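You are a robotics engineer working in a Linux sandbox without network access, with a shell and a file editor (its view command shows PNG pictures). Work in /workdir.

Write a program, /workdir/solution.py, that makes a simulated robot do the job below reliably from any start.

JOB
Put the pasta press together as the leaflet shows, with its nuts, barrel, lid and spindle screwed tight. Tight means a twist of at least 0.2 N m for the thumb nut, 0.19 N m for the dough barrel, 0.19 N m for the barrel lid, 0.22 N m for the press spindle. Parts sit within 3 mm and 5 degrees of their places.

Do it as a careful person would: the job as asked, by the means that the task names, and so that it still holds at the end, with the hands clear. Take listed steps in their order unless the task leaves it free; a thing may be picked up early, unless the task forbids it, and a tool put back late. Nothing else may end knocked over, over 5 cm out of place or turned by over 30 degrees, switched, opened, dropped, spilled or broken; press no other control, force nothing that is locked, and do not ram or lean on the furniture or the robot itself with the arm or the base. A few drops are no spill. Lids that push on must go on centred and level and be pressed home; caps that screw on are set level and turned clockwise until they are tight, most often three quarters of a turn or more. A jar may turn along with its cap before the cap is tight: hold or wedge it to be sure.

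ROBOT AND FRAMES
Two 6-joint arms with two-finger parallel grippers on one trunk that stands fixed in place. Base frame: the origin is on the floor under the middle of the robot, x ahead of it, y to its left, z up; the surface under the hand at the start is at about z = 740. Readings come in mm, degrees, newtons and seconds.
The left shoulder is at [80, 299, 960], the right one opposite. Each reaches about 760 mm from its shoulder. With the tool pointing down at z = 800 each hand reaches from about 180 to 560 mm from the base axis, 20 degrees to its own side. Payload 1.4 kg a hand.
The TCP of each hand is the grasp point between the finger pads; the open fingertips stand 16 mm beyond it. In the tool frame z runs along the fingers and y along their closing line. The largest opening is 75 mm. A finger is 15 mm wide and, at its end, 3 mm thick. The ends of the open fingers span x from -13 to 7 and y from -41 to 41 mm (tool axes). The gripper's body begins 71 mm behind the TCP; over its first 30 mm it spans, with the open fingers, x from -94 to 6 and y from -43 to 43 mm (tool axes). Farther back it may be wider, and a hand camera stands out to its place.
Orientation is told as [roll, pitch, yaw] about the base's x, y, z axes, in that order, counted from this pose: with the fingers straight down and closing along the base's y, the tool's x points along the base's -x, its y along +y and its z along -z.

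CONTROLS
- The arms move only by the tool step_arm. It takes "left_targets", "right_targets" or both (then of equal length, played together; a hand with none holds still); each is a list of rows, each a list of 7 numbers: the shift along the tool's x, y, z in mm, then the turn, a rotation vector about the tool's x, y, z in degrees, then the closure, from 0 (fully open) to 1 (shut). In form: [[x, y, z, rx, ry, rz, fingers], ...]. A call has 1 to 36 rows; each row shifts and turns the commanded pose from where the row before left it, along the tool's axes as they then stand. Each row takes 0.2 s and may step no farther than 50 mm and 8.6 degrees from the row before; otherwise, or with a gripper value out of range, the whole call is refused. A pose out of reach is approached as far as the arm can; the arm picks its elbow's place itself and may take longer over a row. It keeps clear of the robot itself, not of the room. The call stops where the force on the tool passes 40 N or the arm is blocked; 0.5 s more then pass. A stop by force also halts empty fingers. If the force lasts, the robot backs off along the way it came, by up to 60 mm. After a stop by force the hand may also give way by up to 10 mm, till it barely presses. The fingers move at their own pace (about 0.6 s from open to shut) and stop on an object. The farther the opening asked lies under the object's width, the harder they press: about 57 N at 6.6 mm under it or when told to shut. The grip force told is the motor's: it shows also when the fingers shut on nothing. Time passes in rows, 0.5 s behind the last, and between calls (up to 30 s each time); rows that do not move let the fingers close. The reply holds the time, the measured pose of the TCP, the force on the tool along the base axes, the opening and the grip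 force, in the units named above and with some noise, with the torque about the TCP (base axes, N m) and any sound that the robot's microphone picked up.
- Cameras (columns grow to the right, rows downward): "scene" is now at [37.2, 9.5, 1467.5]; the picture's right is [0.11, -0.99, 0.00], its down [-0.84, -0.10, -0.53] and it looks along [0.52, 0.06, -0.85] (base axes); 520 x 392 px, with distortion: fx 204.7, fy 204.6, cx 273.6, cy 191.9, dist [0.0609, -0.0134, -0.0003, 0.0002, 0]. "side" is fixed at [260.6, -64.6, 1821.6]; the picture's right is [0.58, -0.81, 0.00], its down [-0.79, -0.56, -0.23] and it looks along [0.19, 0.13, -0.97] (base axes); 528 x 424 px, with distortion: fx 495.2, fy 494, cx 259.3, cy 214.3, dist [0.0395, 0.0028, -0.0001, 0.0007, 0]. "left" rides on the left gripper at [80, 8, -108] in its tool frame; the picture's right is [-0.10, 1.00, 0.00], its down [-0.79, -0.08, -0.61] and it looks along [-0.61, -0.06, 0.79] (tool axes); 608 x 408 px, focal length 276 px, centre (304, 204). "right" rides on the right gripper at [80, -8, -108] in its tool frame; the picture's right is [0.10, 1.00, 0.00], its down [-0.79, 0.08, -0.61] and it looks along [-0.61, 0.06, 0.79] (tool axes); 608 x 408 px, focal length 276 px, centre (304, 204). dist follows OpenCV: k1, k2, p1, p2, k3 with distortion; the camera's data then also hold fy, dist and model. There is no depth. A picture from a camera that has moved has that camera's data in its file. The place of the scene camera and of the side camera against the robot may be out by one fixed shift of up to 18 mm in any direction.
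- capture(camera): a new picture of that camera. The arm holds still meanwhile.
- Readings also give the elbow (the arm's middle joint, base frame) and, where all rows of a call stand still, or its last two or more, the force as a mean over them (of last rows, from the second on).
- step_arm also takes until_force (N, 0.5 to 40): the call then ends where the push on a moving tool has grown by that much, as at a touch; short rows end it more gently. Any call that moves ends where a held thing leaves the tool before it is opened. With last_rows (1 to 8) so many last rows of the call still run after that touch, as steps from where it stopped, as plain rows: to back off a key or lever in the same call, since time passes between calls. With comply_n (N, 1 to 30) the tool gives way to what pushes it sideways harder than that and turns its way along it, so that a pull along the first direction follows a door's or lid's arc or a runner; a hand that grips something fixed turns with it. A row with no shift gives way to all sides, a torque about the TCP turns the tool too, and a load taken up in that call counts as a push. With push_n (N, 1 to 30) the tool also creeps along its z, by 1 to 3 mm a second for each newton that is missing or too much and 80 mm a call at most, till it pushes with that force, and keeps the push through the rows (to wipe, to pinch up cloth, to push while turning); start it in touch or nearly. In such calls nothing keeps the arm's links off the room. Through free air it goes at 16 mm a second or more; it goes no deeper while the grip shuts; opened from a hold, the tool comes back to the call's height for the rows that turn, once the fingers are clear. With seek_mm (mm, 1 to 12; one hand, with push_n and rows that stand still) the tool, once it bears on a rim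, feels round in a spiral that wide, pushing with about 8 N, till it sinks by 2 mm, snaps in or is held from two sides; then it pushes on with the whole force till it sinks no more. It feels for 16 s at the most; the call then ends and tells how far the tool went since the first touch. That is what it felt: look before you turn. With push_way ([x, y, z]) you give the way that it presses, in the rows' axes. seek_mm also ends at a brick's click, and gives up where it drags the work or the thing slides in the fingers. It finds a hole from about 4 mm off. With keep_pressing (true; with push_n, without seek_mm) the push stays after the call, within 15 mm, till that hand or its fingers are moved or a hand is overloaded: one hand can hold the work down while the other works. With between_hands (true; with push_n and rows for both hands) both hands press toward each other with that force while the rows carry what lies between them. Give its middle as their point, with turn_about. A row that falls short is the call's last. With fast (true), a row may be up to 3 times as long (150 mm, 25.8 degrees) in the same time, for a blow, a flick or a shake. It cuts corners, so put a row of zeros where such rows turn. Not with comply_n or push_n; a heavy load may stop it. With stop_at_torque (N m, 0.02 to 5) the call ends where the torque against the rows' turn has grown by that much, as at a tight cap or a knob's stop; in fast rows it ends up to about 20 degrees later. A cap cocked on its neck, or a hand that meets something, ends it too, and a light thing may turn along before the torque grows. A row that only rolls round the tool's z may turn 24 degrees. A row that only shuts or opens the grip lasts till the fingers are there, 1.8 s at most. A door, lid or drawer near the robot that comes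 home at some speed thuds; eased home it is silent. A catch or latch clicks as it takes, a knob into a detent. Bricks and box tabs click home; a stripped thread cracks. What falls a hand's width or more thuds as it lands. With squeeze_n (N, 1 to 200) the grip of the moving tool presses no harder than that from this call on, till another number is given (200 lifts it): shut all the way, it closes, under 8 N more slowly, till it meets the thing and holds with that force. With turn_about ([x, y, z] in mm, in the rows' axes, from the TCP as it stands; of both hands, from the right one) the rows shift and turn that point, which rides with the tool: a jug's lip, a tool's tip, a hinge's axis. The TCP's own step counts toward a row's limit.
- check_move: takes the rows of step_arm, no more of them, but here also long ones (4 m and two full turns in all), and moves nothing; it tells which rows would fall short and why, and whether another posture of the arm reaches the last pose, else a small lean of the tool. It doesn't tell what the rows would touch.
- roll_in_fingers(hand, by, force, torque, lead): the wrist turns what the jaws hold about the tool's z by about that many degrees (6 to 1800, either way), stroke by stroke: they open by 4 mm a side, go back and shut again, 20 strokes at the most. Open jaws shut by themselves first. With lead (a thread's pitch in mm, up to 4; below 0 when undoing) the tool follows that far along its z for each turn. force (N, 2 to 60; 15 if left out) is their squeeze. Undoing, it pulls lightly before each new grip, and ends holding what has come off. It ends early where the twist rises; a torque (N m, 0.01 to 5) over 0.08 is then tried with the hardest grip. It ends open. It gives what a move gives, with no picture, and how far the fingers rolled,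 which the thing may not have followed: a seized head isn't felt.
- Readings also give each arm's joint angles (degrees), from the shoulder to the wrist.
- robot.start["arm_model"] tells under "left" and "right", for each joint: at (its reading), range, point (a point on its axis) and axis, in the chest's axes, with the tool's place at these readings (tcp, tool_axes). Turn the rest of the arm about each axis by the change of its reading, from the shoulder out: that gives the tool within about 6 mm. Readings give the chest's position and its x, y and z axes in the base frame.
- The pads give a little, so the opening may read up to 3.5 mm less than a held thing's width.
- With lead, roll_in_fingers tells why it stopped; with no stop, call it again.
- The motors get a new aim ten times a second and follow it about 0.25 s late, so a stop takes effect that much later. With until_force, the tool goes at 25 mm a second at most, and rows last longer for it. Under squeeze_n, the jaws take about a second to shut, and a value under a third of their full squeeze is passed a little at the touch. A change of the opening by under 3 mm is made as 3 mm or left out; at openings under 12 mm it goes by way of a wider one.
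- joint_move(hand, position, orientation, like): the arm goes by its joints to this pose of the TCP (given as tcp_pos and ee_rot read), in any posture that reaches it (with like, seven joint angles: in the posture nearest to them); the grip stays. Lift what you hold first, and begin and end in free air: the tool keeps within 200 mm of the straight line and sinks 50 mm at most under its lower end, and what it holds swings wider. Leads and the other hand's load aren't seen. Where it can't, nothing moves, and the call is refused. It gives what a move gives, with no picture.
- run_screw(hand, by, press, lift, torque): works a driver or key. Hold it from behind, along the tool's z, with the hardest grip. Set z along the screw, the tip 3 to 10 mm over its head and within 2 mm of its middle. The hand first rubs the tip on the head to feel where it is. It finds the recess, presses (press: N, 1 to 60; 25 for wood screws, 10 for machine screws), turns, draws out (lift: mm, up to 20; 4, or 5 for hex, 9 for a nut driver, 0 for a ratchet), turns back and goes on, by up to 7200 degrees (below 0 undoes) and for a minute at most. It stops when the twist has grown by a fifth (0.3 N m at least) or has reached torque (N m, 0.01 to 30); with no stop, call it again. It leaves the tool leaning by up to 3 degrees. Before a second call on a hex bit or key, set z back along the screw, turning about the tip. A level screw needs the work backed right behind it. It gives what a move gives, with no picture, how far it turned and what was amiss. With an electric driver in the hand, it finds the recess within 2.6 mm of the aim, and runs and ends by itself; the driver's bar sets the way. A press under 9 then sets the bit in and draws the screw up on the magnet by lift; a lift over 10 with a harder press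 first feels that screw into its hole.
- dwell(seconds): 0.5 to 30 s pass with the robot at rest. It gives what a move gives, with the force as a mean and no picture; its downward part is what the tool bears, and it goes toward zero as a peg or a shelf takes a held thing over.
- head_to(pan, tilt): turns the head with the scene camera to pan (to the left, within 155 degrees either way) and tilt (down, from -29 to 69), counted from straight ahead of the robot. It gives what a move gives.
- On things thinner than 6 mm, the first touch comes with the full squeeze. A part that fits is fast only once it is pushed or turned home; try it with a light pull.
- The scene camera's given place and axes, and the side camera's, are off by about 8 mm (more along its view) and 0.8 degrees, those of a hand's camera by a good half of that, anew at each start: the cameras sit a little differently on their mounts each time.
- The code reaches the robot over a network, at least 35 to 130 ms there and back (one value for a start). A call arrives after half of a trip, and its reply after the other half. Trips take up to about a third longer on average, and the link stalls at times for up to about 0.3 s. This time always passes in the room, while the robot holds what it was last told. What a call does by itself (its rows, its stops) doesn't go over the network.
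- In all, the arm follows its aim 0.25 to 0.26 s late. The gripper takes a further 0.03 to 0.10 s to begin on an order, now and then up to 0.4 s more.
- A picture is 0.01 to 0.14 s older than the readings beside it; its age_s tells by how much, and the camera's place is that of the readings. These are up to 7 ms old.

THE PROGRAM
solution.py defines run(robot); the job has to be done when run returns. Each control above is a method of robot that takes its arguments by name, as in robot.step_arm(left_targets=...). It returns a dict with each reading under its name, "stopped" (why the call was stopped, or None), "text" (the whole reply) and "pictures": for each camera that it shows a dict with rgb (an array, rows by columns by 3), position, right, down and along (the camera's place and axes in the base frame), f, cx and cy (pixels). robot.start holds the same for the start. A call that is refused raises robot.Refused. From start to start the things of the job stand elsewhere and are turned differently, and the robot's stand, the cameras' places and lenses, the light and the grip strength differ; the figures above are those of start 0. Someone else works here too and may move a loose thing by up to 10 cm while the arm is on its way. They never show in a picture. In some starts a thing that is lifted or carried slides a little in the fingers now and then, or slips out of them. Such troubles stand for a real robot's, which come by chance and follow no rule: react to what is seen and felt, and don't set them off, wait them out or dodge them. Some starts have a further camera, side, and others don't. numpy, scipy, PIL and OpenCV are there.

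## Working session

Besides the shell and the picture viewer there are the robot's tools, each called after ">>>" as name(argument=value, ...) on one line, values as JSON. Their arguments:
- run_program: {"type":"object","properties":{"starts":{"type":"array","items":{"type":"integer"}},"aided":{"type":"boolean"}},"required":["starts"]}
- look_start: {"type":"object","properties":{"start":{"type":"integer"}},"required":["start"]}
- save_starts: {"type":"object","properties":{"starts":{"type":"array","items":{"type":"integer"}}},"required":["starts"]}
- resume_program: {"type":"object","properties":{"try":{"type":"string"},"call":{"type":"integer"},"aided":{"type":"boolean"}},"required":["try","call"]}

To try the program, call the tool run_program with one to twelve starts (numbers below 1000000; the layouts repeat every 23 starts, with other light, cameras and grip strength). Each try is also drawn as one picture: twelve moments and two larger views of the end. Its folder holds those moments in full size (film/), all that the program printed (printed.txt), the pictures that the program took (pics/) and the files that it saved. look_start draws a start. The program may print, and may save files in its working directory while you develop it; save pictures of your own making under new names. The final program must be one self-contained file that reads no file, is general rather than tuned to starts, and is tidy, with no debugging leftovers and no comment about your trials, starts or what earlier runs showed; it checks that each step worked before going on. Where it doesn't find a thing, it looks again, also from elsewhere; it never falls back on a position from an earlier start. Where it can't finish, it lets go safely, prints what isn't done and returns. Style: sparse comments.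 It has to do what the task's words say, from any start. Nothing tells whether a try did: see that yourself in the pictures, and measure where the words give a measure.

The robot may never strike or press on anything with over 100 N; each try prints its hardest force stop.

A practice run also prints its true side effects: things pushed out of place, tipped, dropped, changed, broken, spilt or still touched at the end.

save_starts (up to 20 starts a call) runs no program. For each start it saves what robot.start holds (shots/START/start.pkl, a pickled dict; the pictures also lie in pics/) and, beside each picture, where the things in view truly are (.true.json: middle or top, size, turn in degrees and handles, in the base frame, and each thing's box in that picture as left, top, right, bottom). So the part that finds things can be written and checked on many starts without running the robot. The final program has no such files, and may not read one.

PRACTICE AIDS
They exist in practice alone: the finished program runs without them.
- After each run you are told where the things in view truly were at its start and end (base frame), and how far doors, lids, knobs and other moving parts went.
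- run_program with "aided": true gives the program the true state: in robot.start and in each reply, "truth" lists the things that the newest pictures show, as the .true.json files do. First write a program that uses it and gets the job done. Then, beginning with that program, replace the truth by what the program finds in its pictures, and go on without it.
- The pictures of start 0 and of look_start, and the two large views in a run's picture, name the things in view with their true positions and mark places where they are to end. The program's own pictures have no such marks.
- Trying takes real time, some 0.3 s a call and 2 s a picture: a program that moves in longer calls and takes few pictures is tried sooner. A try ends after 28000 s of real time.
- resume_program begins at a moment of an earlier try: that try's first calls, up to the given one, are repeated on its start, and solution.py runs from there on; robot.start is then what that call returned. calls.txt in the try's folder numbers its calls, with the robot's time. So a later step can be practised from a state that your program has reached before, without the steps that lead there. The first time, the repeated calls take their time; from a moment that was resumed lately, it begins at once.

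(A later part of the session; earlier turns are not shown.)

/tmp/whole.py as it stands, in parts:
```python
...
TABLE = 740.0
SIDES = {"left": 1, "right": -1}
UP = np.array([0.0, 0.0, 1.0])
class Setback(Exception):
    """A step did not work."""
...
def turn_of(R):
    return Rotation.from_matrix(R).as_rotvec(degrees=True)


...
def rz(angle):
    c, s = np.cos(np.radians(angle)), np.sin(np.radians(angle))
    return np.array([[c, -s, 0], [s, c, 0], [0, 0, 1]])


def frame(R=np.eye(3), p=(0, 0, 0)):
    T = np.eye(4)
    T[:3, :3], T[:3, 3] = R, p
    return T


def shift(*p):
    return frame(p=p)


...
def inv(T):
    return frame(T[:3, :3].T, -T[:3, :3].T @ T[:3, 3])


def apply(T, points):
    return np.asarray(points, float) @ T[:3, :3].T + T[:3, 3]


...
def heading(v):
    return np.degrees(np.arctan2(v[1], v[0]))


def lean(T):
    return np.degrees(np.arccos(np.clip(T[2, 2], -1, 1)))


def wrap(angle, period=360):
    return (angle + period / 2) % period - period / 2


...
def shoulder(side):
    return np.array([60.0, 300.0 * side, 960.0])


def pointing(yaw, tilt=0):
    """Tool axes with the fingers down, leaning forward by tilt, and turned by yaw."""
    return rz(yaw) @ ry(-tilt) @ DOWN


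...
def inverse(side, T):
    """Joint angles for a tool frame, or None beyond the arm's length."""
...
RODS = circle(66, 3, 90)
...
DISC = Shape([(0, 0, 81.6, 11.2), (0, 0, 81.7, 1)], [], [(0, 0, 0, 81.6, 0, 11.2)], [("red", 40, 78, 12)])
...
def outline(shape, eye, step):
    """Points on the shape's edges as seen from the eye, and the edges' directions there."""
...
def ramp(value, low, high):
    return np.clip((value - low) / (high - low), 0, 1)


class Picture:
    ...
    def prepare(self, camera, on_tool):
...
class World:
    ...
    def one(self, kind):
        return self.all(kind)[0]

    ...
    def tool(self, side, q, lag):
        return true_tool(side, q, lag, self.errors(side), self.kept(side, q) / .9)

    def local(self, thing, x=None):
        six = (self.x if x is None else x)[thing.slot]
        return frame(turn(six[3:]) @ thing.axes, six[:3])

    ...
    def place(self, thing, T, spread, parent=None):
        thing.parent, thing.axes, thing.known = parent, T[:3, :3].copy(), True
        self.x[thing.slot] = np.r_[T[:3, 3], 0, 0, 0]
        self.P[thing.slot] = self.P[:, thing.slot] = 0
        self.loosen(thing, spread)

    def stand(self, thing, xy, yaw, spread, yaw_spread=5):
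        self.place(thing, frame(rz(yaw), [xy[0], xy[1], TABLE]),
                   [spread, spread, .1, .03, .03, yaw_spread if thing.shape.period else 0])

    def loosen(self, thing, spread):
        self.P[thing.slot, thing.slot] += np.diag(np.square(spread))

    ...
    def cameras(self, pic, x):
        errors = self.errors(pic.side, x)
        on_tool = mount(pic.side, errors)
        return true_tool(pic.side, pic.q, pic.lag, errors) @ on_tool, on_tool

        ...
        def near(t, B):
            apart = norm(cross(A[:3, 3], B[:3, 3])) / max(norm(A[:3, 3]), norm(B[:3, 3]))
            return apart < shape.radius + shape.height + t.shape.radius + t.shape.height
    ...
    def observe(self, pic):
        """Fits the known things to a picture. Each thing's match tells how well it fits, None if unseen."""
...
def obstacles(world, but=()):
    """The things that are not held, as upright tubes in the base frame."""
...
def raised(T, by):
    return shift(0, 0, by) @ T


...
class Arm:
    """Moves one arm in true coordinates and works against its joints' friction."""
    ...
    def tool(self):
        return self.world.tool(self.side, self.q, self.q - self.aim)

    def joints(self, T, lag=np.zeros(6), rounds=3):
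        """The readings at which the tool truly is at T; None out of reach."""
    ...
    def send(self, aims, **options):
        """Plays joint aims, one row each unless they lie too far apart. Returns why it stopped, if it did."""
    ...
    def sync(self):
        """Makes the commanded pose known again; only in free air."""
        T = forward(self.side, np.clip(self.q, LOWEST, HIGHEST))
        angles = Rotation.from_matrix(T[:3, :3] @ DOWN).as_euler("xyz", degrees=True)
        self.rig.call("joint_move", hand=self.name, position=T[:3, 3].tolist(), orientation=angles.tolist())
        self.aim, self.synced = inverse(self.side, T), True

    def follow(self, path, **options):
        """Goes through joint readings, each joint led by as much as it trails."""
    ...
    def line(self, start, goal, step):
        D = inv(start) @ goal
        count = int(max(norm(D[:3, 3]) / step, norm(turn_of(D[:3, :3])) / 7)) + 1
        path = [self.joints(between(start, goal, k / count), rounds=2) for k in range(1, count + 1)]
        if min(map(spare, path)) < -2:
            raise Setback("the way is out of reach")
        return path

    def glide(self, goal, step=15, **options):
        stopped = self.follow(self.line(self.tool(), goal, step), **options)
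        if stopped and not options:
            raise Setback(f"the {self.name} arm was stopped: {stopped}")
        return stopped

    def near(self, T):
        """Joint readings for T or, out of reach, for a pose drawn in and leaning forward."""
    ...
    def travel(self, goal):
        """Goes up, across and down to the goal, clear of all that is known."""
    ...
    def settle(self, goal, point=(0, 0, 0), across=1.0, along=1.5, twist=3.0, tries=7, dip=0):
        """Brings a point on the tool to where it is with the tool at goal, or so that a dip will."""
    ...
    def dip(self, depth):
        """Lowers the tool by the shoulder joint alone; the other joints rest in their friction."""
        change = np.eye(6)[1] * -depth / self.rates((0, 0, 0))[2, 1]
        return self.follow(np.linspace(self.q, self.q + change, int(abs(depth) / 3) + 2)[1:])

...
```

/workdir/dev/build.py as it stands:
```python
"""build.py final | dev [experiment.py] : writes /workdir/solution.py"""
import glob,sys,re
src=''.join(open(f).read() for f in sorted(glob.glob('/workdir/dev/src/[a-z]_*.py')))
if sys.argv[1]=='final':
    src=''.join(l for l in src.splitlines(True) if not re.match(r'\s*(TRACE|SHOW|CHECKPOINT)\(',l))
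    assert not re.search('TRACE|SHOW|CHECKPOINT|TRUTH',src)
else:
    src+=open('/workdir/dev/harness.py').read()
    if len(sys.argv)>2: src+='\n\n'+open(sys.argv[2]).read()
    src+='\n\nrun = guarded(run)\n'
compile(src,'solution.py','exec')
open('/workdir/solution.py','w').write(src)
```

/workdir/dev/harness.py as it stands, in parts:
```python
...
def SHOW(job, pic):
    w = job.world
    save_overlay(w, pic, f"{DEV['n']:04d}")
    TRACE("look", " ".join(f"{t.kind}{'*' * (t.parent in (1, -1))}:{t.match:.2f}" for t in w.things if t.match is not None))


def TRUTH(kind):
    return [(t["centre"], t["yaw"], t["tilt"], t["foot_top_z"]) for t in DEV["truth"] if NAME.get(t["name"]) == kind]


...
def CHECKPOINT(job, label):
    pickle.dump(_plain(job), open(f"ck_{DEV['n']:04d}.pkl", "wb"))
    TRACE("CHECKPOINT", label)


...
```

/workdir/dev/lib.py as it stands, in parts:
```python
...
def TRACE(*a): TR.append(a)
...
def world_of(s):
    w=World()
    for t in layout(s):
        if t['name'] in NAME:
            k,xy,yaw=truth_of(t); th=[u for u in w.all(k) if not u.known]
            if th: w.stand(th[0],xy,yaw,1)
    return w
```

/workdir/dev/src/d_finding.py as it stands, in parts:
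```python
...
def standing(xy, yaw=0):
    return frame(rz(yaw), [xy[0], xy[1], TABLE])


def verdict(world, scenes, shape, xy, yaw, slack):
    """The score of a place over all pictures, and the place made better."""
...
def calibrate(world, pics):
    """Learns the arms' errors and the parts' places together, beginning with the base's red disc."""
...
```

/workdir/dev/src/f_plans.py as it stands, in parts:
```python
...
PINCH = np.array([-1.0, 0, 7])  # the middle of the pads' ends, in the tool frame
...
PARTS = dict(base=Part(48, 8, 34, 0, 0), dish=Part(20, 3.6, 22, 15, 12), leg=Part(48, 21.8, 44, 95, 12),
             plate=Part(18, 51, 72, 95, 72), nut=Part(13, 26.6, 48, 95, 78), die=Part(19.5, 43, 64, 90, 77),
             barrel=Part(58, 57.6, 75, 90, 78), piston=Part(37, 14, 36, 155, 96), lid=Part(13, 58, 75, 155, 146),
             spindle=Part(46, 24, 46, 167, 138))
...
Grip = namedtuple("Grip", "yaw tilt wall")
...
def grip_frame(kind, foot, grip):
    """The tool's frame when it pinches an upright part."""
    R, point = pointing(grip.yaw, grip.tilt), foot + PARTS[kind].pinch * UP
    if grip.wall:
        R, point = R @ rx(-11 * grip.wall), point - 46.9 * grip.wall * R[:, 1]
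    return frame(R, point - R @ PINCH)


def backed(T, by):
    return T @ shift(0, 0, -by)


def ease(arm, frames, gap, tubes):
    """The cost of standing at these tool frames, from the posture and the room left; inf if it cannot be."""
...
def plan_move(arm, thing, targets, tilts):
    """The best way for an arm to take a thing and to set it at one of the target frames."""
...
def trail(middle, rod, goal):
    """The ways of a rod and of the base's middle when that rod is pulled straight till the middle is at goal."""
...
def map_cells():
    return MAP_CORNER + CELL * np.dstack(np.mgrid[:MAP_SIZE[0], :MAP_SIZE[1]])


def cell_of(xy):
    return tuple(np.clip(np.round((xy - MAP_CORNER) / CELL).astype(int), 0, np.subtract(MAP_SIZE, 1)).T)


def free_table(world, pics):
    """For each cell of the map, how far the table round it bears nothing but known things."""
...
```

View /tmp/a.png

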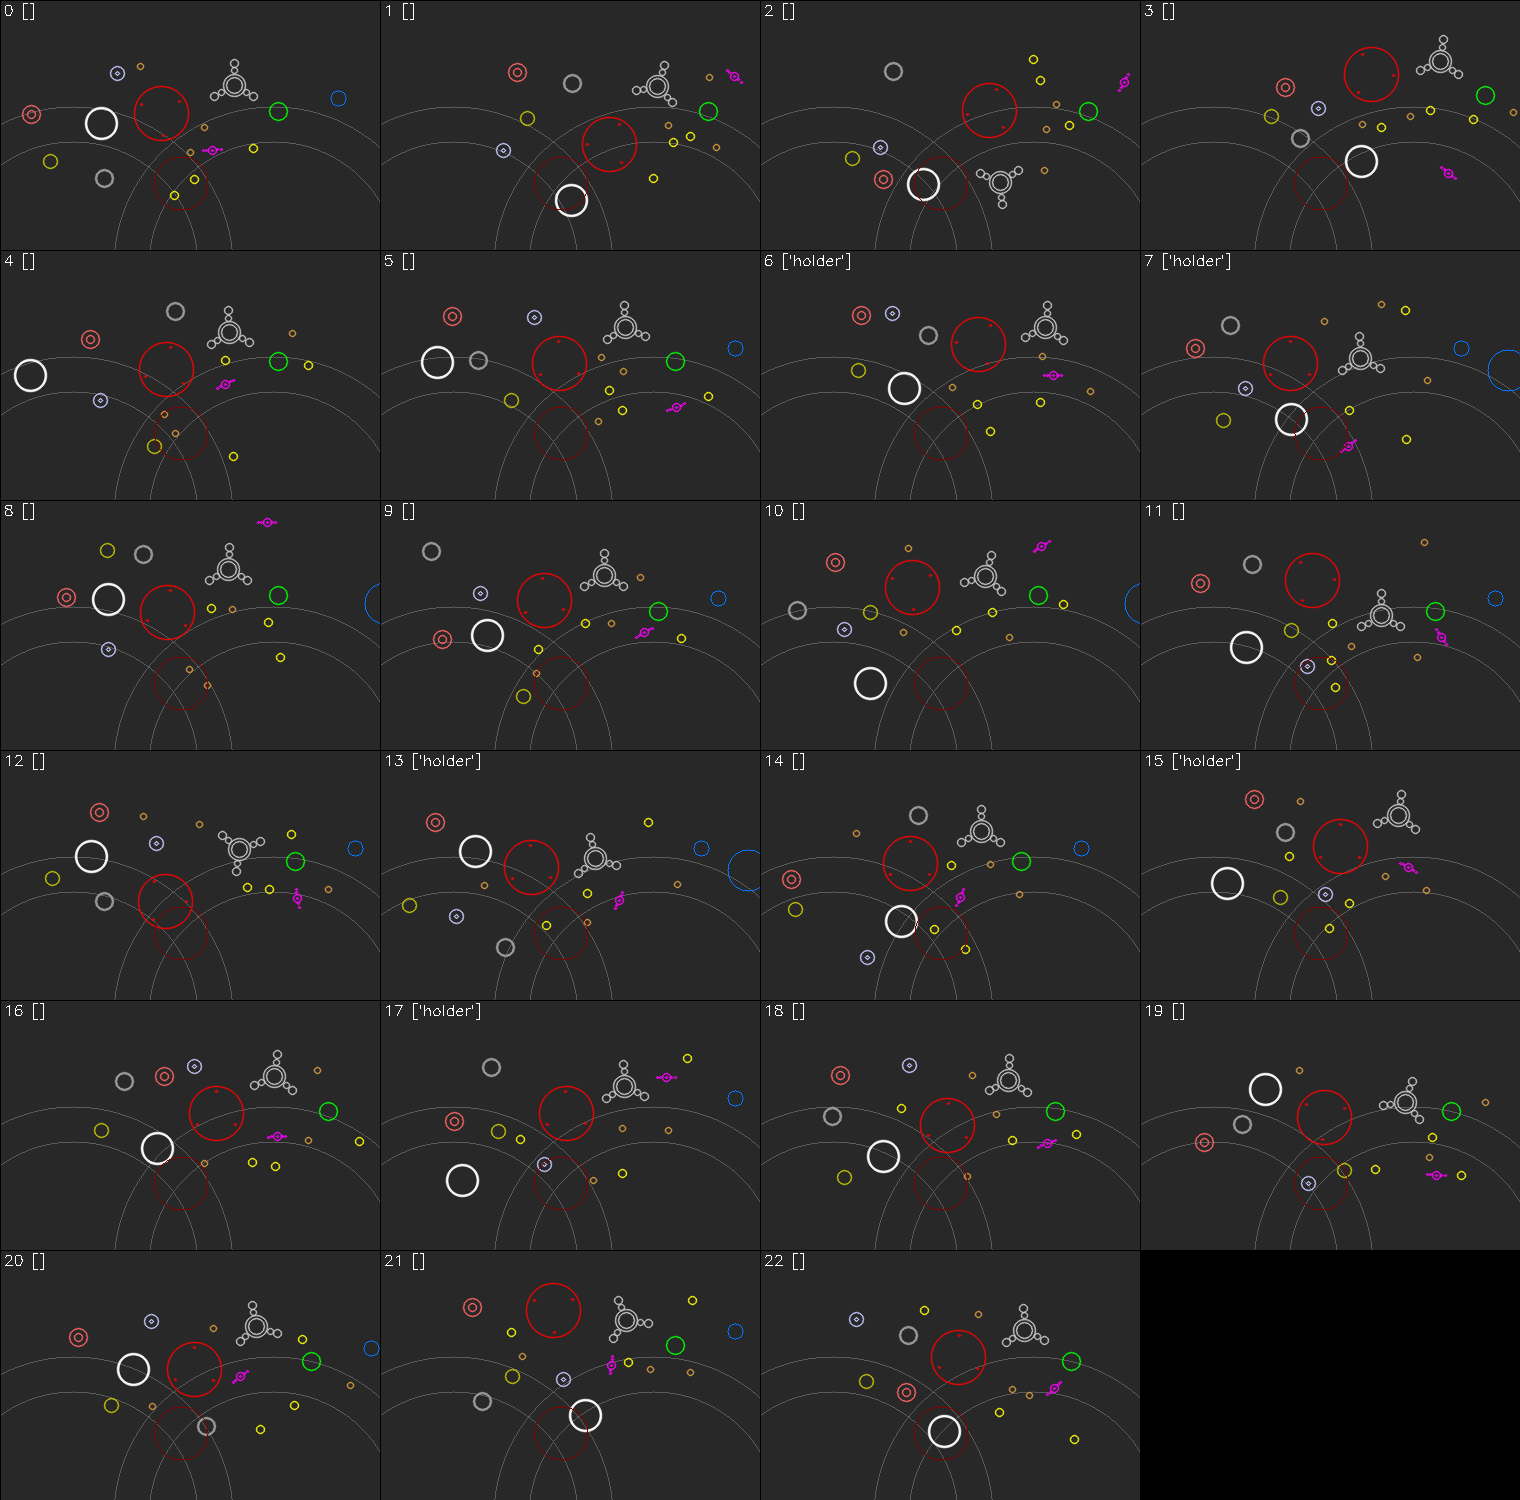

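```bash
cd /workdir/dev; cat >> src/f_plans.py <<'EOF'


def reach(side, xy):
    return norm(xy - shoulder(side)[:2], axis=-1)


def loose_things(world):
    return [t for t in world.things if t.known and t.parent is None and t.kind != "base"]


def gaps_to(world, thing, points):
    """How far each point of the table lies from a thing's outline."""
    T = world.pose(thing)
    return np.min([norm(points - apply(T, [x, y, 0])[:2], axis=-1) - r for x, y, _, r, _, _ in thing.shape.tubes], 0)


def corridor(world, site):
    """Where the base's middle may pass on its way to the site."""
    B = world.pose(world.one("base"))
    rod = max(apply(B, np.c_[RODS, np.zeros(3)])[:, :2], key=lambda p: (p - B[:2, 3]) @ (site - B[:2, 3]))
    return np.vstack([np.linspace(B[:2, 3], site, 13), trail(B[:2, 3], rod, site)[1]])


def in_the_way(world, way):
    def blocks(gaps):
        return gaps.min() < min(DISC.radius + 14, gaps[0] - 2) or gaps[-1] < DISC.radius + 24
    return [t for t in loose_things(world) if blocks(gaps_to(world, t, way))]


def plan_site(world, free):
    """Where to bring the base so that both arms can work over it with the fingers straight down."""
    middle, spindle = (world.pose(world.one(kind))[:2, 3] for kind in ("base", "spindle"))

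    def cost(site):
        way, far = corridor(world, site), [reach(side, site) for side in (1, -1)]
        if free[cell_of(way)].min() < min(DISC.radius + 10, free[cell_of(middle)] - 3):
            return np.inf
        last = min(max(reach(side, site) - 365, 0) / 5 + max(reach(side, spindle) - 620, 0) / 20
                   + ramp(reach(side, spindle), 465, 480) for side in (1, -1))
        return (sum(dict(holder=50, spindle=6).get(t.kind, 1) for t in in_the_way(world, way)) + last
                + min(max(max(far) - 400, 0) / 12, 8) + norm(site - middle) / 150)

    sites = np.mgrid[250:440:10, -300:301:10].reshape(2, -1).T.astype(float)
    return min((site for site in sites if 320 < min(reach(1, site), reach(-1, site)) < 380), key=cost)


def spare_spots(world, free, thing, sides, way=None):
    """Bare spots on the table for a thing, the best first; the arms on these sides are to reach them."""
    spots = np.mgrid[200:620:15, -620:540:15].reshape(2, -1).T.astype(float)
    room = np.min([free[cell_of(spots)] + 10] + [gaps_to(world, t, spots) for t in world.things
                                                 if t.known and t.parent is None and t is not thing], 0)
    press = world.pose(world.one("base"))[None, :2, 3] if way is None else way
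    room = np.minimum(room, norm(spots[:, None] - press, axis=2).min(1) - DISC.radius - 25) - thing.shape.radius
    cost = 5 * (1 - ramp(room, 10, 65)) ** 2 + norm(spots - world.pose(thing)[:2, 3], axis=1) / 400
    cost += sum(np.maximum(abs(reach(side, spots) - 370) - 60, 0) / 35 for side in sides)
    return [spots[i] for i in np.argsort(cost) if room[i] > 20]


def plan_haul(arms, site):
    """The best next pull at one of the base's rods: (cost, arm, grip, the rod's way)."""
    world = arms[0].world
    base = world.one("base")
    B, tubes, best = world.pose(base), obstacles(world, [base]), (np.inf, None, None, None)
    middle, rods = B[:2, 3], apply(B, np.c_[RODS, np.zeros(3)])
    for share in (1, .6, .3):
        for i, rod in enumerate(rods):
            if (rod[:2] - middle) @ (site - middle) < 20 * norm(site - middle):
                continue
            way = np.c_[trail(middle, rod[:2], middle + share * (site - middle))[0], np.full(13, rod[2])]
            others = np.vstack([tubes] + [[*p[:2], 0, 4, TABLE, TABLE + 95] for p in np.delete(rods, i, 0)])
            for arm, tilt in ((arm, tilt) for arm in arms for tilt in (10, 20, 30, 40)):
                for yaw in heading(way[6] - shoulder(arm.side)) + np.arange(-45, 46, 15):
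                    grip = Grip(yaw, tilt, 0)
                    G = grip_frame("base", rod, grip)
                    cost = 3 * (1 - share) + (tilt / 35) ** 2 + ease(arm, [G, backed(G, 30), backed(G, 60)], 34, others)
                    if cost < best[0]:
                        cost += ease(arm, [grip_frame("base", p, grip) for p in way[3::3]], 34, tubes)
                        best = min(best, (cost, arm, grip, way), key=lambda plan: plan[0])
    return best
EOF
cat > src/g_hands.py <<'EOF'


# ---------------------------------------------------------------- taking and putting

# Poses from which the left hand looks over the table: x, y, z, yaw, tilt. The right hand mirrors them.
SURVEY = [(290, 380, 1000, 5, 0), (400, 400, 980, -70, 12), (440, 400, 990, 15, 12), (530, 280, 990, 0, 28),
          (470, 110, 990, -10, 24), (400, 120, 970, 45, 10), (270, 170, 1000, 10, 0), (330, 150, 1000, -35, 0),
          (280, 110, 990, -80, 0)]
PARK = (230, 500, 1000, 45, 0)


def station(side, x, y, z, yaw, tilt):
    return frame(pointing(side * yaw, tilt), [x, side * y, z])


def levelled(T):
    return frame(rz(heading(T[:, 0])), T[:3, 3])


class Hands(Rig):
    def __init__(self, robot):
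        super().__init__(robot)
        self.free = self.active = None

    def look(self, arm):
        pic = arm.look()
        self.world.observe(pic)
        SHOW(self, pic)
        return pic

    def use(self, arm):
        if self.active not in (None, arm):
            self.active.travel(station(self.active.side, *PARK))
        self.active = arm

    def survey(self):
        pics = []
        for arm in self.arms:
            arm.sync()
            arm.follow([inverse(arm.side, station(arm.side, *PARK))])
        for arm in self.arms:
            for pose in SURVEY + [PARK]:
                arm.follow([inverse(arm.side, station(arm.side, *pose))])
                pics.append(arm.look())
        calibrate(self.world, pics)
        self.free = free_table(self.world, pics)

    def sight(self, arm, thing, spread=0):
        """Looks at a thing from where the arm stands."""
        self.world.loosen(thing, [spread, spread, 0, 0, 0, spread * (thing.shape.period > 0)])
        self.look(arm)
        if (thing.match or 0) < .5:
            raise Setback(f"the {thing.kind} is not where it was")

    def come_to(self, arm, thing, grip, foot):
        """Brings the open fingers round a thing."""
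        def goal():
            return grip_frame(thing.kind, apply(self.world.pose(thing), foot), grip)

        self.use(arm)
        arm.opening = PARTS[thing.kind].opening
        arm.travel(backed(goal(), 55))
        self.sight(arm, thing, 2)
        arm.glide(backed(goal(), 28))
        self.sight(arm, thing)
        arm.settle(backed(goal(), 28), PINCH, across=2.5, along=4, twist=4)
        arm.glide(goal(), step=8)
        arm.settle(goal(), PINCH, across=1.5, along=2, twist=4)
        self.sight(arm, thing)
        arm.settle(goal(), PINCH, across=1.2, along=1.5, twist=4)

    def take(self, arm, thing, grip):
        world, part = self.world, PARTS[thing.kind]
        self.come_to(arm, thing, grip, (0, 0, 0))
        L = inv(arm.tool()) @ world.pose(thing)
        TRACE("take", thing.kind, "pinch at", apply(L, [0, 0, part.pinch]), "lean", turn_of(L[:3, :3] @ (inv(grip_frame(thing.kind, UP, grip)) @ levelled(world.pose(thing)))[:3, :3].T))
        arm.grip(0)
        TRACE("gap", arm.gap, arm.squeeze)
        if not part.width - 4.5 < arm.gap < part.width + 3 or arm.gap < 1:
            raise Setback(f"the {thing.kind} is not between the fingers")
        spot = [0, 0, part.pinch] + (46.9 * grip.wall * inv(L)[:3, 1] * [-1, -1, 0] if grip.wall else 0)
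        L = shift(0, -apply(L, spot)[1], 0) @ L
        world.place(thing, L, [.7, .5, .5, 1.5 + 2 * abs(grip.wall), 1, 1.5], arm.side)
        arm.held = thing
        arm.follow([arm.near(raised(arm.tool(), by)) for by in (8, 20, 35)])
        self.check_hold(arm)

    def check_hold(self, arm):
        thing = arm.held
        if arm.gap < max(PARTS[thing.kind].width - 5, 1):
            raise Setback(f"the {thing.kind} slipped out")
        self.look(arm)
        TRACE("held", thing.match, self.world.local(thing)[:3, 3], np.sqrt(self.world.P.diagonal()[thing.slot]))

    def carrying(self, arm, target, put):
        """The tool's frame that has the held thing upright at the target."""
        thing = arm.held
        L = self.world.local(thing)
        if thing.kind != "plate":
            target = frame(levelled(grip_frame(thing.kind, UP, put) @ L)[:3, :3], target[:3, 3])
        else:
            yaw = heading((grip_frame(thing.kind, UP, put) @ L)[:, 0])
            target = frame(rz(yaw + wrap(heading(target[:, 0]) - yaw, 120)), target[:3, 3])
        return target @ inv(L)

    def let_go(self, arm, parent=None, spread=1.5):
        """Opens the fingers and draws them back."""
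        thing, world = arm.held, self.world
        T = levelled(arm.tool() @ world.local(thing))
        arm.send([arm.q - arm.droop])
        arm.grip(min(PARTS[thing.kind].width + 14, 75))
        arm.held = None
        world.stand(thing, T[:2, 3], heading(T[:, 0]), spread)
        start = arm.tool()
        arm.follow([arm.near(backed(raised(start, .3 * by), by)) for by in (10, 22, 36, 50)])

    def set_down(self, move, thing):
        arm = move.arm
        arm.travel(raised(self.carrying(arm, move.target, move.put), 25))
        self.check_hold(arm)
        arm.glide(raised(self.carrying(arm, move.target, move.put), 5), step=8)
        arm.settle(raised(self.carrying(arm, move.target, move.put), 5), self.world.local(thing)[:3, 3], across=6, along=3, twist=15)
        arm.dip((arm.tool() @ self.world.local(thing))[2, 3] - TABLE + 2)
        TRACE("set down", (arm.tool() @ self.world.local(thing))[:3, 3], lean(arm.tool() @ self.world.local(thing)))
        self.let_go(arm)
        self.sight(arm, thing)

    def set_aside(self, thing, sides, way=None):
        """Moves a thing to a bare spot that the arms on these sides reach."""
        moves = []
        for arm in self.arms:
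            if reach(arm.side, self.world.pose(thing)[:2, 3]) < 760:
                spots = spare_spots(self.world, self.free, thing, {arm.side, *sides}, way)
                for rank, spot in enumerate(spots[:12:4]):
                    move = plan_move(arm, thing, [standing(spot, heading(self.world.pose(thing)[:, 0]))], (0, 10, 20, 30, 40))
                    far = sum(max(reach(side, spot) - 440, 0) / 30 for side in sides)
                    moves.append(move._replace(cost=move.cost + far + .2 * rank))
                    if move.cost < 2:
                        break
        move = min(moves, key=lambda m: m.cost)
        TRACE("aside", thing.kind, move.cost, move.arm.name, move.take, move.put, None if move.target is None else move.target[:2, 3])
        if move.cost == np.inf:
            raise Setback(f"there is no way to move the {thing.kind}")
        self.take(move.arm, thing, move.take)
        self.set_down(move, thing)

    def haul(self, site):
        """Pulls the base toward the site by one of its rods."""
        world, base = self.world, self.world.one("base")
        cost, arm, grip, way = plan_haul(self.arms, site)
        if cost == np.inf:
            raise Setback("no rod of the base can be reached")
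        TRACE("haul", cost, arm.name, grip, way[0], way[-1])
        foot = apply(inv(world.pose(base)), way[0])
        self.come_to(arm, base, grip, foot)
        arm.grip(0)
        if not 3 < arm.gap < 10:
            raise Setback("the rod is not between the fingers")
        goal, start = grip_frame("base", way[-1], grip), arm.tool()
        lag = np.zeros(6)
        for q in arm.line(start, goal, 20) + [arm.joints(goal)] * 2:
            if arm.send(np.linspace(arm.aim, q + lag, 4)[1:]):
                raise Setback("the base does not slide")
            lag = np.clip(arm.aim - arm.q, -12, 12)
            TRACE("hauling", arm.tool()[:3, 3], arm.q - q, lag, arm.force)
        arm.send([arm.q - arm.droop] * 2)
        B, end = world.pose(base), apply(arm.tool(), PINCH)[:2]
        arm.grip(30)
        start = arm.tool()
        arm.follow([arm.near(backed(raised(start, .3 * by), by)) for by in (10, 22, 36, 50, 65)])
        pic = arm.look()
        pic.prepare(*world.cameras(pic, world.x))
        world.place(base, B, np.zeros(6))
        turns = [(verdict(world, [(pic, {})], base.shape, end - (rz(yaw) @ foot)[:2], yaw, 2))
                 for yaw in heading(B[:, 0]) + np.arange(-80, 81, 2)]
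        score, xy, yaw = max(turns, key=lambda v: v[0])
        TRACE("base now", score, xy, yaw)
        world.stand(base, xy, yaw, 2, 2)
        world.observe(pic)
        self.sight(arm, base)

    def bring_base(self):
        world = self.world
        site = plan_site(world, self.free)
        TRACE("site", site, [t.kind for t in in_the_way(world, corridor(world, site))])
        for _ in range(14):
            if norm(world.pose(world.one("base"))[:2, 3] - site) < 10:
                return
            way = corridor(world, site)
            blockers = in_the_way(world, way)
            if blockers:
                self.set_aside(min(blockers, key=lambda t: world.pose(t)[0, 3]), (), way)
            else:
                self.haul(site)
            CHECKPOINT(self, "bring_base")
EOF
cat > exp/x1.py <<'EOF'
def run(robot):
    job = Hands(robot)
    job.survey()
    CHECKPOINT(job, "survey")
    TRACE("missing", [t.kind for t in job.world.things if not t.known])
    job.bring_base()
    TRACE("base", job.world.pose(job.world.one("base"))[:2, 3], TRUTH("base"))
EOF
sed -i '/TRACE("candidate"/d' src/d_finding.py
cat > t13.py <<'EOF'
from lib import *
cv2.setNumThreads(1)
class FakeRig: pass
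for s in map(int,sys.argv[1:]):
    w=world_of(s); rig=FakeRig(); rig.world=w; arms=[Arm(rig,n) for n in SIDES]
    for a in arms: a.q=a.aim=inverse(a.side,station(a.side,*PARK))
    free=np.minimum(map_cells()[...,0]-170,200)
    t0=time.time(); site=plan_site(w,free); t1=time.time(); bl=in_the_way(w,corridor(w,site))
    for t in bl: t.known=False
    h=plan_haul(arms,site); t2=time.time()
    print(s,site,[t.kind for t in bl],round(t1-t0,1),'haul',round(h[0],1),h[1] and h[1].name,h[2],h[3] is not None and h[3][[0,-1],:2].ravel(),round(t2-t1,1))
EOF
export OMP_NUM_THREADS=1; sed -i 's/^def TRACE.*/def TRACE(*a): TR.append(a)\nnp.set_printoptions(legacy="1.25")/' lib.py; python t13.py $(seq 0 22)
```

```text
0 [280. -10.] ['leg', 'nut', 'nut'] 0.4 haul 0.1 right Grip(yaw=47.881682243082246, tilt=10, wall=0) [453.25  29.25 215.22 -22.63] 0.3
1 [280. -30.] ['dish'] 0.4 haul 0.1 right Grip(yaw=43.6105821341207, tilt=10, wall=0) [ 425.7  -103.04  231.75   15.04] 0.2
2 [290. -20.] ['dish', 'plate'] 0.4 haul 0.1 right Grip(yaw=39.077858030220604, tilt=10, wall=0) [ 515.41 -102.21  232.19   11.84] 0.2
3 [270. -40.] ['dish', 'leg', 'nut', 'piston'] 0.4 haul 0.4 right Grip(yaw=33.521496076008134, tilt=20, wall=0) [ 583.94 -136.14  207.38  -19.16] 0.1
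4 [290. -20.] ['leg', 'leg', 'die'] 0.4 haul 0.1 right Grip(yaw=43.67470258090831, tilt=10, wall=0) [459.7  -29.81 224.94 -31.09] 0.2
5 [290. -20.] [] 0.4 haul 0.1 left Grip(yaw=-44.65300955312268, tilt=10, wall=0) [486.01  38.57 224.02 -21.49] 0.4
6 [290. -20.] ['leg', 'nut'] 0.4 haul 0.1 right Grip(yaw=35.22934755922209, tilt=10, wall=0) [ 518.68 -163.93  230.28    8.1 ] 0.2
7 [280.  30.] ['dish'] 0.4 haul 0.1 left Grip(yaw=-37.98765861459315, tilt=10, wall=0) [487.   127.16 215.05  18.3 ] 0.4
8 [290. -20.] ['leg', 'leg'] 0.4 haul 0.1 right Grip(yaw=42.303773429993825, tilt=10, wall=0) [484.28 -35.71 224.54 -28.43] 0.2
9 [270. -40.] ['leg', 'nut', 'nut'] 0.4 haul 0.1 left Grip(yaw=-43.40208602673184, tilt=10, wall=0) [522.09  82.72 206.61 -58.38] 0.3
10 [290. -20.] ['leg', 'nut'] 0.4 haul 0.4 left Grip(yaw=-42.29206109775562, tilt=20, wall=0) [531.25  58.25 226.66 -38.54] 0.2
11 [280. -10.] ['nut', 'nut', 'nut', 'die', 'piston'] 0.4 haul 0.8 right Grip(yaw=43.36957215565898, tilt=30, wall=0) [559.19  32.96 214.25 -15.69] 0.1
12 [290. -20.] [] 0.4 haul 0.1 right Grip(yaw=53.85627182981397, tilt=10, wall=0) [351.03  59.97 225.66 -34.7 ] 0.5
13 [270.   0.] ['nut'] 0.4 haul 0.1 left Grip(yaw=-47.18199000397885, tilt=10, wall=0) [476.     9.28 205.89 -15.68] 0.2
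14 [280.  30.] ['dish', 'nut'] 0.4 haul 0.1 left Grip(yaw=-37.98765861459315, tilt=10, wall=0) [487.   127.16 215.05  18.3 ] 0.4
15 [290. -20.] ['nut', 'nut', 'piston'] 0.4 haul 0.1 right Grip(yaw=35.539901638501064, tilt=10, wall=0) [ 537.   -137.16  226.11   -3.44] 0.3
16 [290. -20.] ['dish', 'leg'] 0.4 haul 0.1 right Grip(yaw=41.809937672219405, tilt=10, wall=0) [487.   -72.84 229.49   6.35] 0.2
17 [270.   0.] ['piston'] 0.4 haul 0.1 left Grip(yaw=-45.20869352508194, tilt=10, wall=0) [486.03  17.97 204.42   7.41] 0.4
18 [290. -20.] ['leg'] 0.4 haul 0.1 right Grip(yaw=47.35113790857883, tilt=10, wall=0) [452.01  15.27 224.62 -10.97] 0.4
19 [290. -20.] ['die', 'piston'] 0.4 haul 0.1 left Grip(yaw=-49.689002715967526, tilt=10, wall=0) [441.36 -27.1  224.13 -15.87] 0.2
20 [270. -50.] ['barrel'] 0.4 haul 0.1 right Grip(yaw=44.59058881511543, tilt=10, wall=0) [471.    -5.28 204.05 -47.55] 0.4
21 [270. -50.] ['dish', 'piston'] 0.4 haul 1.7 right Grip(yaw=37.744910584224655, tilt=40, wall=0) [612.01  -2.15 204.56 -58.6 ] 0.1
22 [280. -30.] ['dish'] 0.4 haul 0.1 right Grip(yaw=36.99364676042895, tilt=10, wall=0) [ 504.03 -131.97  215.41  -16.43] 0.3
```

```bash
cd /workdir/dev; python build.py dev exp/x1.py && echo built
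```

```text
built
```

>>> run_program(starts=[0,3,21], aided=true)

```text
start 0: the program ran to its end; ended at 95 s after 55 calls; force stops 0; side effects: pp nut1 is still touched; picture: runs/010_start0/film.png
truly, at the start (base frame, mm): pasta press base middle [519.0, 35.0, 787.0], turned 95.0 degrees; pasta dish middle [489.0, 215.0, 753.0], turned -42.0 degrees; three-armed plate middle [621.0, -182.0, 749.0], turned -90.0 degrees; wooden leg middle [403.0, -51.0, 770.0], turned -82.0 degrees; wooden leg middle [661.0, 99.0, 770.0], turned 109.0 degrees; wooden leg middle [477.0, -94.0, 770.0], turned -2.0 degrees; pasta die middle [377.0, 368.0, 749.0], turned 38.0 degrees; dough piston middle [640.0, 167.0, 761.0], turned -167.0 degrees; dough barrel middle [324.0, 207.0, 778.0], turned -172.0 degrees; barrel lid middle [516.0, 426.0, 751.0], turned -76.0 degrees; press spindle middle [410.0, -117.0, 767.0], turned -87.0 degrees; thumb nut middle [321.0, -63.0, 747.0], turned 126.0 degrees; thumb nut middle [273.0, -3.0, 747.0], turned -128.0 degrees; thumb nut middle [414.0, -239.0, 747.0], turned -38.0 degrees; spindle holder middle [525.0, -315.0, 755.0], turned -90.0 degrees; small reamer cone middle [565.0, -495.0, 760.0], turned -90.0 degrees
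truly, at the end (base frame, mm): pasta press base middle [519.0, 35.0, 787.0], turned 95.0 degrees; pasta dish middle [489.0, 215.0, 753.0], turned -42.0 degrees; three-armed plate middle [621.0, -182.0, 749.0], turned -90.0 degrees; wooden leg middle [403.0, -51.0, 770.0], turned -82.0 degrees; wooden leg middle [661.0, 99.0, 770.0], turned 109.0 degrees; wooden leg middle [477.0, -94.0, 770.0], turned -2.0 degrees; pasta die middle [377.0, 368.0, 749.0], turned 38.0 degrees; dough piston middle [640.0, 167.0, 761.0], turned -167.0 degrees; dough barrel middle [324.0, 207.0, 778.0], turned -172.0 degrees; barrel lid middle [516.0, 426.0, 751.0], turned -76.0 degrees; press spindle middle [410.0, -117.0, 767.0], turned -87.0 degrees; thumb nut middle [321.0, -63.0, 747.0], turned 126.0 degrees; thumb nut middle [273.0, -3.0, 747.0], turned -128.0 degrees; thumb nut middle [414.0, -239.0, 747.0], turned -38.0 degrees; fine juice sieve middle [500.0, -635.0, 753.0], turned -90.0 degrees; spindle holder middle [525.0, -315.0, 755.0], turned -90.0 degrees
CRASH   File "solution.py", line 1227, in take
    spot = [0, 0, part.pinch] + (46.9 * grip.wall * inv(L)[:3, 1] * [-1, -1, 0] if grip.wall else 0)
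           ~~~~~~~~~~~~~~~~~~~^~~~~~~~~~~~~~~~~~~~~~~~~~~~~~~~~~~~~~~~~~~~~~~~~~~~~~~~~~~~~~~~~~~~~~
TypeError: can only concatenate list (not "int") to list

start 3: the program ran to its end; ended at 140 s after 82 calls; force stops 0; side effects: pp nut1 is still touched; picture: runs/010_start3/film.png
truly, at the start (base frame, mm): pasta press base middle [638.0, -174.0, 787.0], turned 175.0 degrees; pasta dish middle [377.0, -145.0, 753.0], turned 109.0 degrees; three-armed plate middle [693.0, -384.0, 749.0], turned -97.0 degrees; wooden leg middle [486.0, -146.0, 770.0], turned 9.0 degrees; wooden leg middle [524.0, -600.0, 770.0], turned 126.0 degrees; wooden leg middle [512.0, -291.0, 770.0], turned 137.0 degrees; pasta die middle [511.0, 127.0, 749.0], turned -72.0 degrees; dough piston middle [534.0, -14.0, 761.0], turned -88.0 degrees; dough barrel middle [445.0, 38.0, 778.0], turned -27.0 degrees; barrel lid middle [598.0, 85.0, 751.0], turned 168.0 degrees; press spindle middle [341.0, -405.0, 767.0], turned 49.0 degrees; thumb nut middle [529.0, -351.0, 747.0], turned -166.0 degrees; thumb nut middle [477.0, -203.0, 747.0], turned 161.0 degrees; thumb nut middle [502.0, -479.0, 747.0], turned 25.0 degrees; spindle holder middle [575.0, -515.0, 755.0], turned -90.0 degrees
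truly, at the end (base frame, mm): pasta press base middle [638.0, -174.0, 787.0], turned 175.0 degrees; pasta dish middle [374.0, 171.0, 753.0], turned 141.0 degrees; three-armed plate middle [693.0, -384.0, 749.0], turned -97.0 degrees; wooden leg middle [486.0, -146.0, 770.0], turned 9.0 degrees; wooden leg middle [524.0, -600.0, 770.0], turned 126.0 degrees; wooden leg middle [512.0, -291.0, 770.0], turned 137.0 degrees; pasta die middle [511.0, 127.0, 749.0], turned -72.0 degrees; dough piston middle [534.0, -14.0, 761.0], turned -88.0 degrees; dough barrel middle [445.0, 38.0, 778.0], turned -27.0 degrees; barrel lid middle [598.0, 85.0, 751.0], turned 168.0 degrees; press spindle middle [341.0, -405.0, 767.0], turned 49.0 degrees; thumb nut middle [529.0, -351.0, 747.0], turned -166.0 degrees; thumb nut middle [477.0, -203.0, 747.0], turned 161.0 degrees; thumb nut middle [502.0, -479.0, 747.0], turned 25.0 degrees; spindle holder middle [575.0, -515.0, 755.0], turned -90.0 degrees; pasta press leaflet middle [879.0, -180.0, 873.0], turned -90.0 degrees
CRASH   File "solution.py", line 1227, in take
    spot = [0, 0, part.pinch] + (46.9 * grip.wall * inv(L)[:3, 1] * [-1, -1, 0] if grip.wall else 0)
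           ~~~~~~~~~~~~~~~~~~~^~~~~~~~~~~~~~~~~~~~~~~~~~~~~~~~~~~~~~~~~~~~~~~~~~~~~~~~~~~~~~~~~~~~~~
TypeError: can only concatenate list (not "int") to list

start 21: the program ran to its end; ended at 120 s after 79 calls; force stops 0; side effects: pp piston is still touched; picture: runs/010_start21/film.png
truly, at the start (base frame, mm): pasta press base middle [678.0, -1.0, 787.0], turned 91.0 degrees; pasta dish middle [363.0, -96.0, 753.0], turned 61.0 degrees; three-armed plate middle [645.0, -237.0, 749.0], turned 172.0 degrees; wooden leg middle [502.0, -291.0, 770.0], turned -52.0 degrees; wooden leg middle [541.0, 94.0, 770.0], turned 172.0 degrees; wooden leg middle [493.0, -410.0, 770.0], turned 35.0 degrees; pasta die middle [481.0, 124.0, 749.0], turned -117.0 degrees; dough piston middle [471.0, -29.0, 761.0], turned 176.0 degrees; dough barrel middle [405.0, 214.0, 778.0], turned 0.0 degrees; barrel lid middle [688.0, 242.0, 751.0], turned 26.0 degrees; press spindle middle [515.0, -174.0, 767.0], turned 173.0 degrees; thumb nut middle [614.0, 127.0, 747.0], turned -89.0 degrees; thumb nut middle [524.0, -225.0, 747.0], turned -57.0 degrees; thumb nut middle [709.0, -418.0, 747.0], turned 146.0 degrees; spindle holder middle [575.0, -365.0, 755.0], turned -90.0 degrees; small reamer cone middle [615.0, -545.0, 760.0], turned -90.0 degrees
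truly, at the end (base frame, mm): pasta press base middle [678.0, -1.0, 787.0], turned 91.0 degrees; pasta dish middle [384.0, -251.0, 753.0], turned 37.0 degrees; three-armed plate middle [645.0, -237.0, 749.0], turned 172.0 degrees; wooden leg middle [502.0, -291.0, 770.0], turned -52.0 degrees; wooden leg middle [541.0, 94.0, 770.0], turned 172.0 degrees; wooden leg middle [493.0, -410.0, 770.0], turned 35.0 degrees; pasta die middle [481.0, 124.0, 749.0], turned -117.0 degrees; dough piston middle [471.0, -28.0, 761.0], turned 176.0 degrees; dough barrel middle [405.0, 214.0, 778.0], turned 0.0 degrees; barrel lid middle [688.0, 242.0, 751.0], turned 26.0 degrees; press spindle middle [515.0, -174.0, 767.0], turned 173.0 degrees; thumb nut middle [614.0, 127.0, 747.0], turned -89.0 degrees; thumb nut middle [524.0, -225.0, 747.0], turned -57.0 degrees; thumb nut middle [709.0, -418.0, 747.0], turned 146.0 degrees; spindle holder middle [575.0, -365.0, 755.0], turned -90.0 degrees; pasta press leaflet middle [880.0, -38.0, 873.0], turned -89.0 degrees
CRASH   File "solution.py", line 1227, in take
    spot = [0, 0, part.pinch] + (46.9 * grip.wall * inv(L)[:3, 1] * [-1, -1, 0] if grip.wall else 0)
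           ~~~~~~~~~~~~~~~~~~~^~~~~~~~~~~~~~~~~~~~~~~~~~~~~~~~~~~~~~~~~~~~~~~~~~~~~~~~~~~~~~~~~~~~~~
TypeError: can only concatenate list (not "int") to list
```

```bash
cd /workdir; cat runs/010_start3/out.txt | cut -c1-190 | head -70
```

```text
55s #44 CHECKPOINT survey
55s #44 missing []
55s #44 site [270. -40.] ['dish', 'leg', 'nut', 'piston']
55s #44 aside dish 0.04 left Grip(yaw=-78.9408685437389, tilt=10, wall=1) Grip(yaw=-46.28558764683277, tilt=10, wall=1) [365. 175.]
93s #47 look base:0.91 dish:0.92 leg:0.91 leg:0.94 plate:0.74 nut:0.69 nut:0.76
94s #49 look base:0.90 dish:0.92 leg:0.89 leg:0.95 plate:0.71 nut:0.58 nut:0.69
94s #49 settle [ 2.99  3.58 -7.59  0.63  0.6   0.12]
96s #50 settle [-3.9  -9.57  3.36 -1.62  0.75 -0.93]
97s #51 settle [-1.87 -2.78  3.65  0.05 -0.07 -0.3 ]
98s #52 settle [ 2.99  0.54  3.75  0.39 -0.41  0.55]
98s #53 settle [ 0.91 -2.23  4.2  -0.25 -0.09  0.5 ]
100s #54 settle [ 1.96 -1.23  3.68 -0.13  0.1   0.63]
101s #55 settle [ 2.9   3.47 -6.77  0.43  0.35  0.55]
102s #56 settle [-4.   -1.12  4.57  0.11  0.71 -0.52]
103s #57 settle [-0.34  1.11 -0.83  0.68 -0.04 -0.2 ]
103s #58 look base:0.83 dish:0.88 leg:0.93 leg:0.95 plate:0.72 nut:0.50 nut:0.84
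103s #58 settle [-0.37  0.94 -0.9   0.56 -0.08 -0.23]
103s #58 take dish pinch at [-0.06 45.74 16.49] lean [-0.17  0.47  0.36]
104s #59 gap 3.4 49.6
106s #61 look base:0.94 dish*:0.93 leg:0.87 leg:0.92 plate:0.69 nut:0.50 nut:0.84
106s #61 held 0.93 [ 3.8  41.9  35.66] [0.19 0.21 0.33 0.32 0.32 1.44]
111s #63 look dish*:0.90 die:0.81 lid:0.97
111s #63 held 0.9 [ 3.78 41.87 35.74] [0.17 0.18 0.29 0.3  0.3  1.44]
113s #64 settle [ 4.4  -0.38  1.74 -0.09 -0.57  0.79]
114s #65 set down [360.29 176.16 740.95] 0.82
117s #69 look dish:0.92 die:0.94 barrel:0.92 lid:1.00
117s #69 CHECKPOINT bring_base
117s #69 aside nut 0.16 right Grip(yaw=62.01058880505759, tilt=10, wall=0) Grip(yaw=1.6365770416167182, tilt=10, wall=0) [ 410. -290.]
130s #72 look base:0.84 leg:0.93 leg:0.80 nut:0.72 piston:0.83
132s #74 look base:0.86 leg:1.00 leg:0.67 nut:0.72 piston:0.17
132s #74 settle [ 0.21  2.94 -1.02  0.33 -0.27  0.44]
133s #75 settle [-2.06 -1.07 -0.49 -0.48  0.24  0.3 ]
134s #76 settle [-0.9   3.47 -2.43  0.    0.2   0.68]
135s #77 settle [ 1.56  0.08  3.96 -0.27 -0.37  0.29]
136s #78 settle [-0.73 -0.42  2.03 -0.18  0.04  0.25]
137s #79 settle [ 0.17  0.16  1.81  0.1  -0.1   0.26]
137s #80 look base:0.75 leg:0.95 leg:0.67 nut:0.62
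137s #80 settle [ 0.06 -0.26  1.5   0.06 -0.16  0.14]
138s #81 settle [ 0.21 -0.56  1.42 -0.02 -0.27  0.14]
138s #81 take nut pinch at [-0.86 -0.44  5.53] lean [ 0.22 -0.11 -0.18]
140s #82 gap 25.5 49.9
Traceback (most recent call last):
  File "solution.py", line 1452, in run
    body(robot)
    ~~~~^^^^^^^
  File "solution.py", line 1465, in run
    job.bring_base()
    ~~~~~~~~~~~~~~^^
  File "solution.py", line 1338, in bring_base
    self.set_aside(min(blockers, key=lambda t: world.pose(t)[0, 3]), (), way)
    ~~~~~~~~~~~~~~^^^^^^^^^^^^^^^^^^^^^^^^^^^^^^^^^^^^^^^^^^^^^^^^^^^^^^^^^^^
  File "solution.py", line 1290, in set_aside
    self.take(move.arm, thing, move.take)
    ~~~~~~~~~^^^^^^^^^^^^^^^^^^^^^^^^^^^^
  File "solution.py", line 1227, in take
    spot = [0, 0, part.pinch] + (46.9 * grip.wall * inv(L)[:3, 1] * [-1, -1, 0] if grip.wall else 0)
           ~~~~~~~~~~~~~~~~~~~^~~~~~~~~~~~~~~~~~~~~~~~~~~~~~~~~~~~~~~~~~~~~~~~~~~~~~~~~~~~~~~~~~~~~~
TypeError: can only concatenate list (not "int") to list
140s #82 END cpu 30
```

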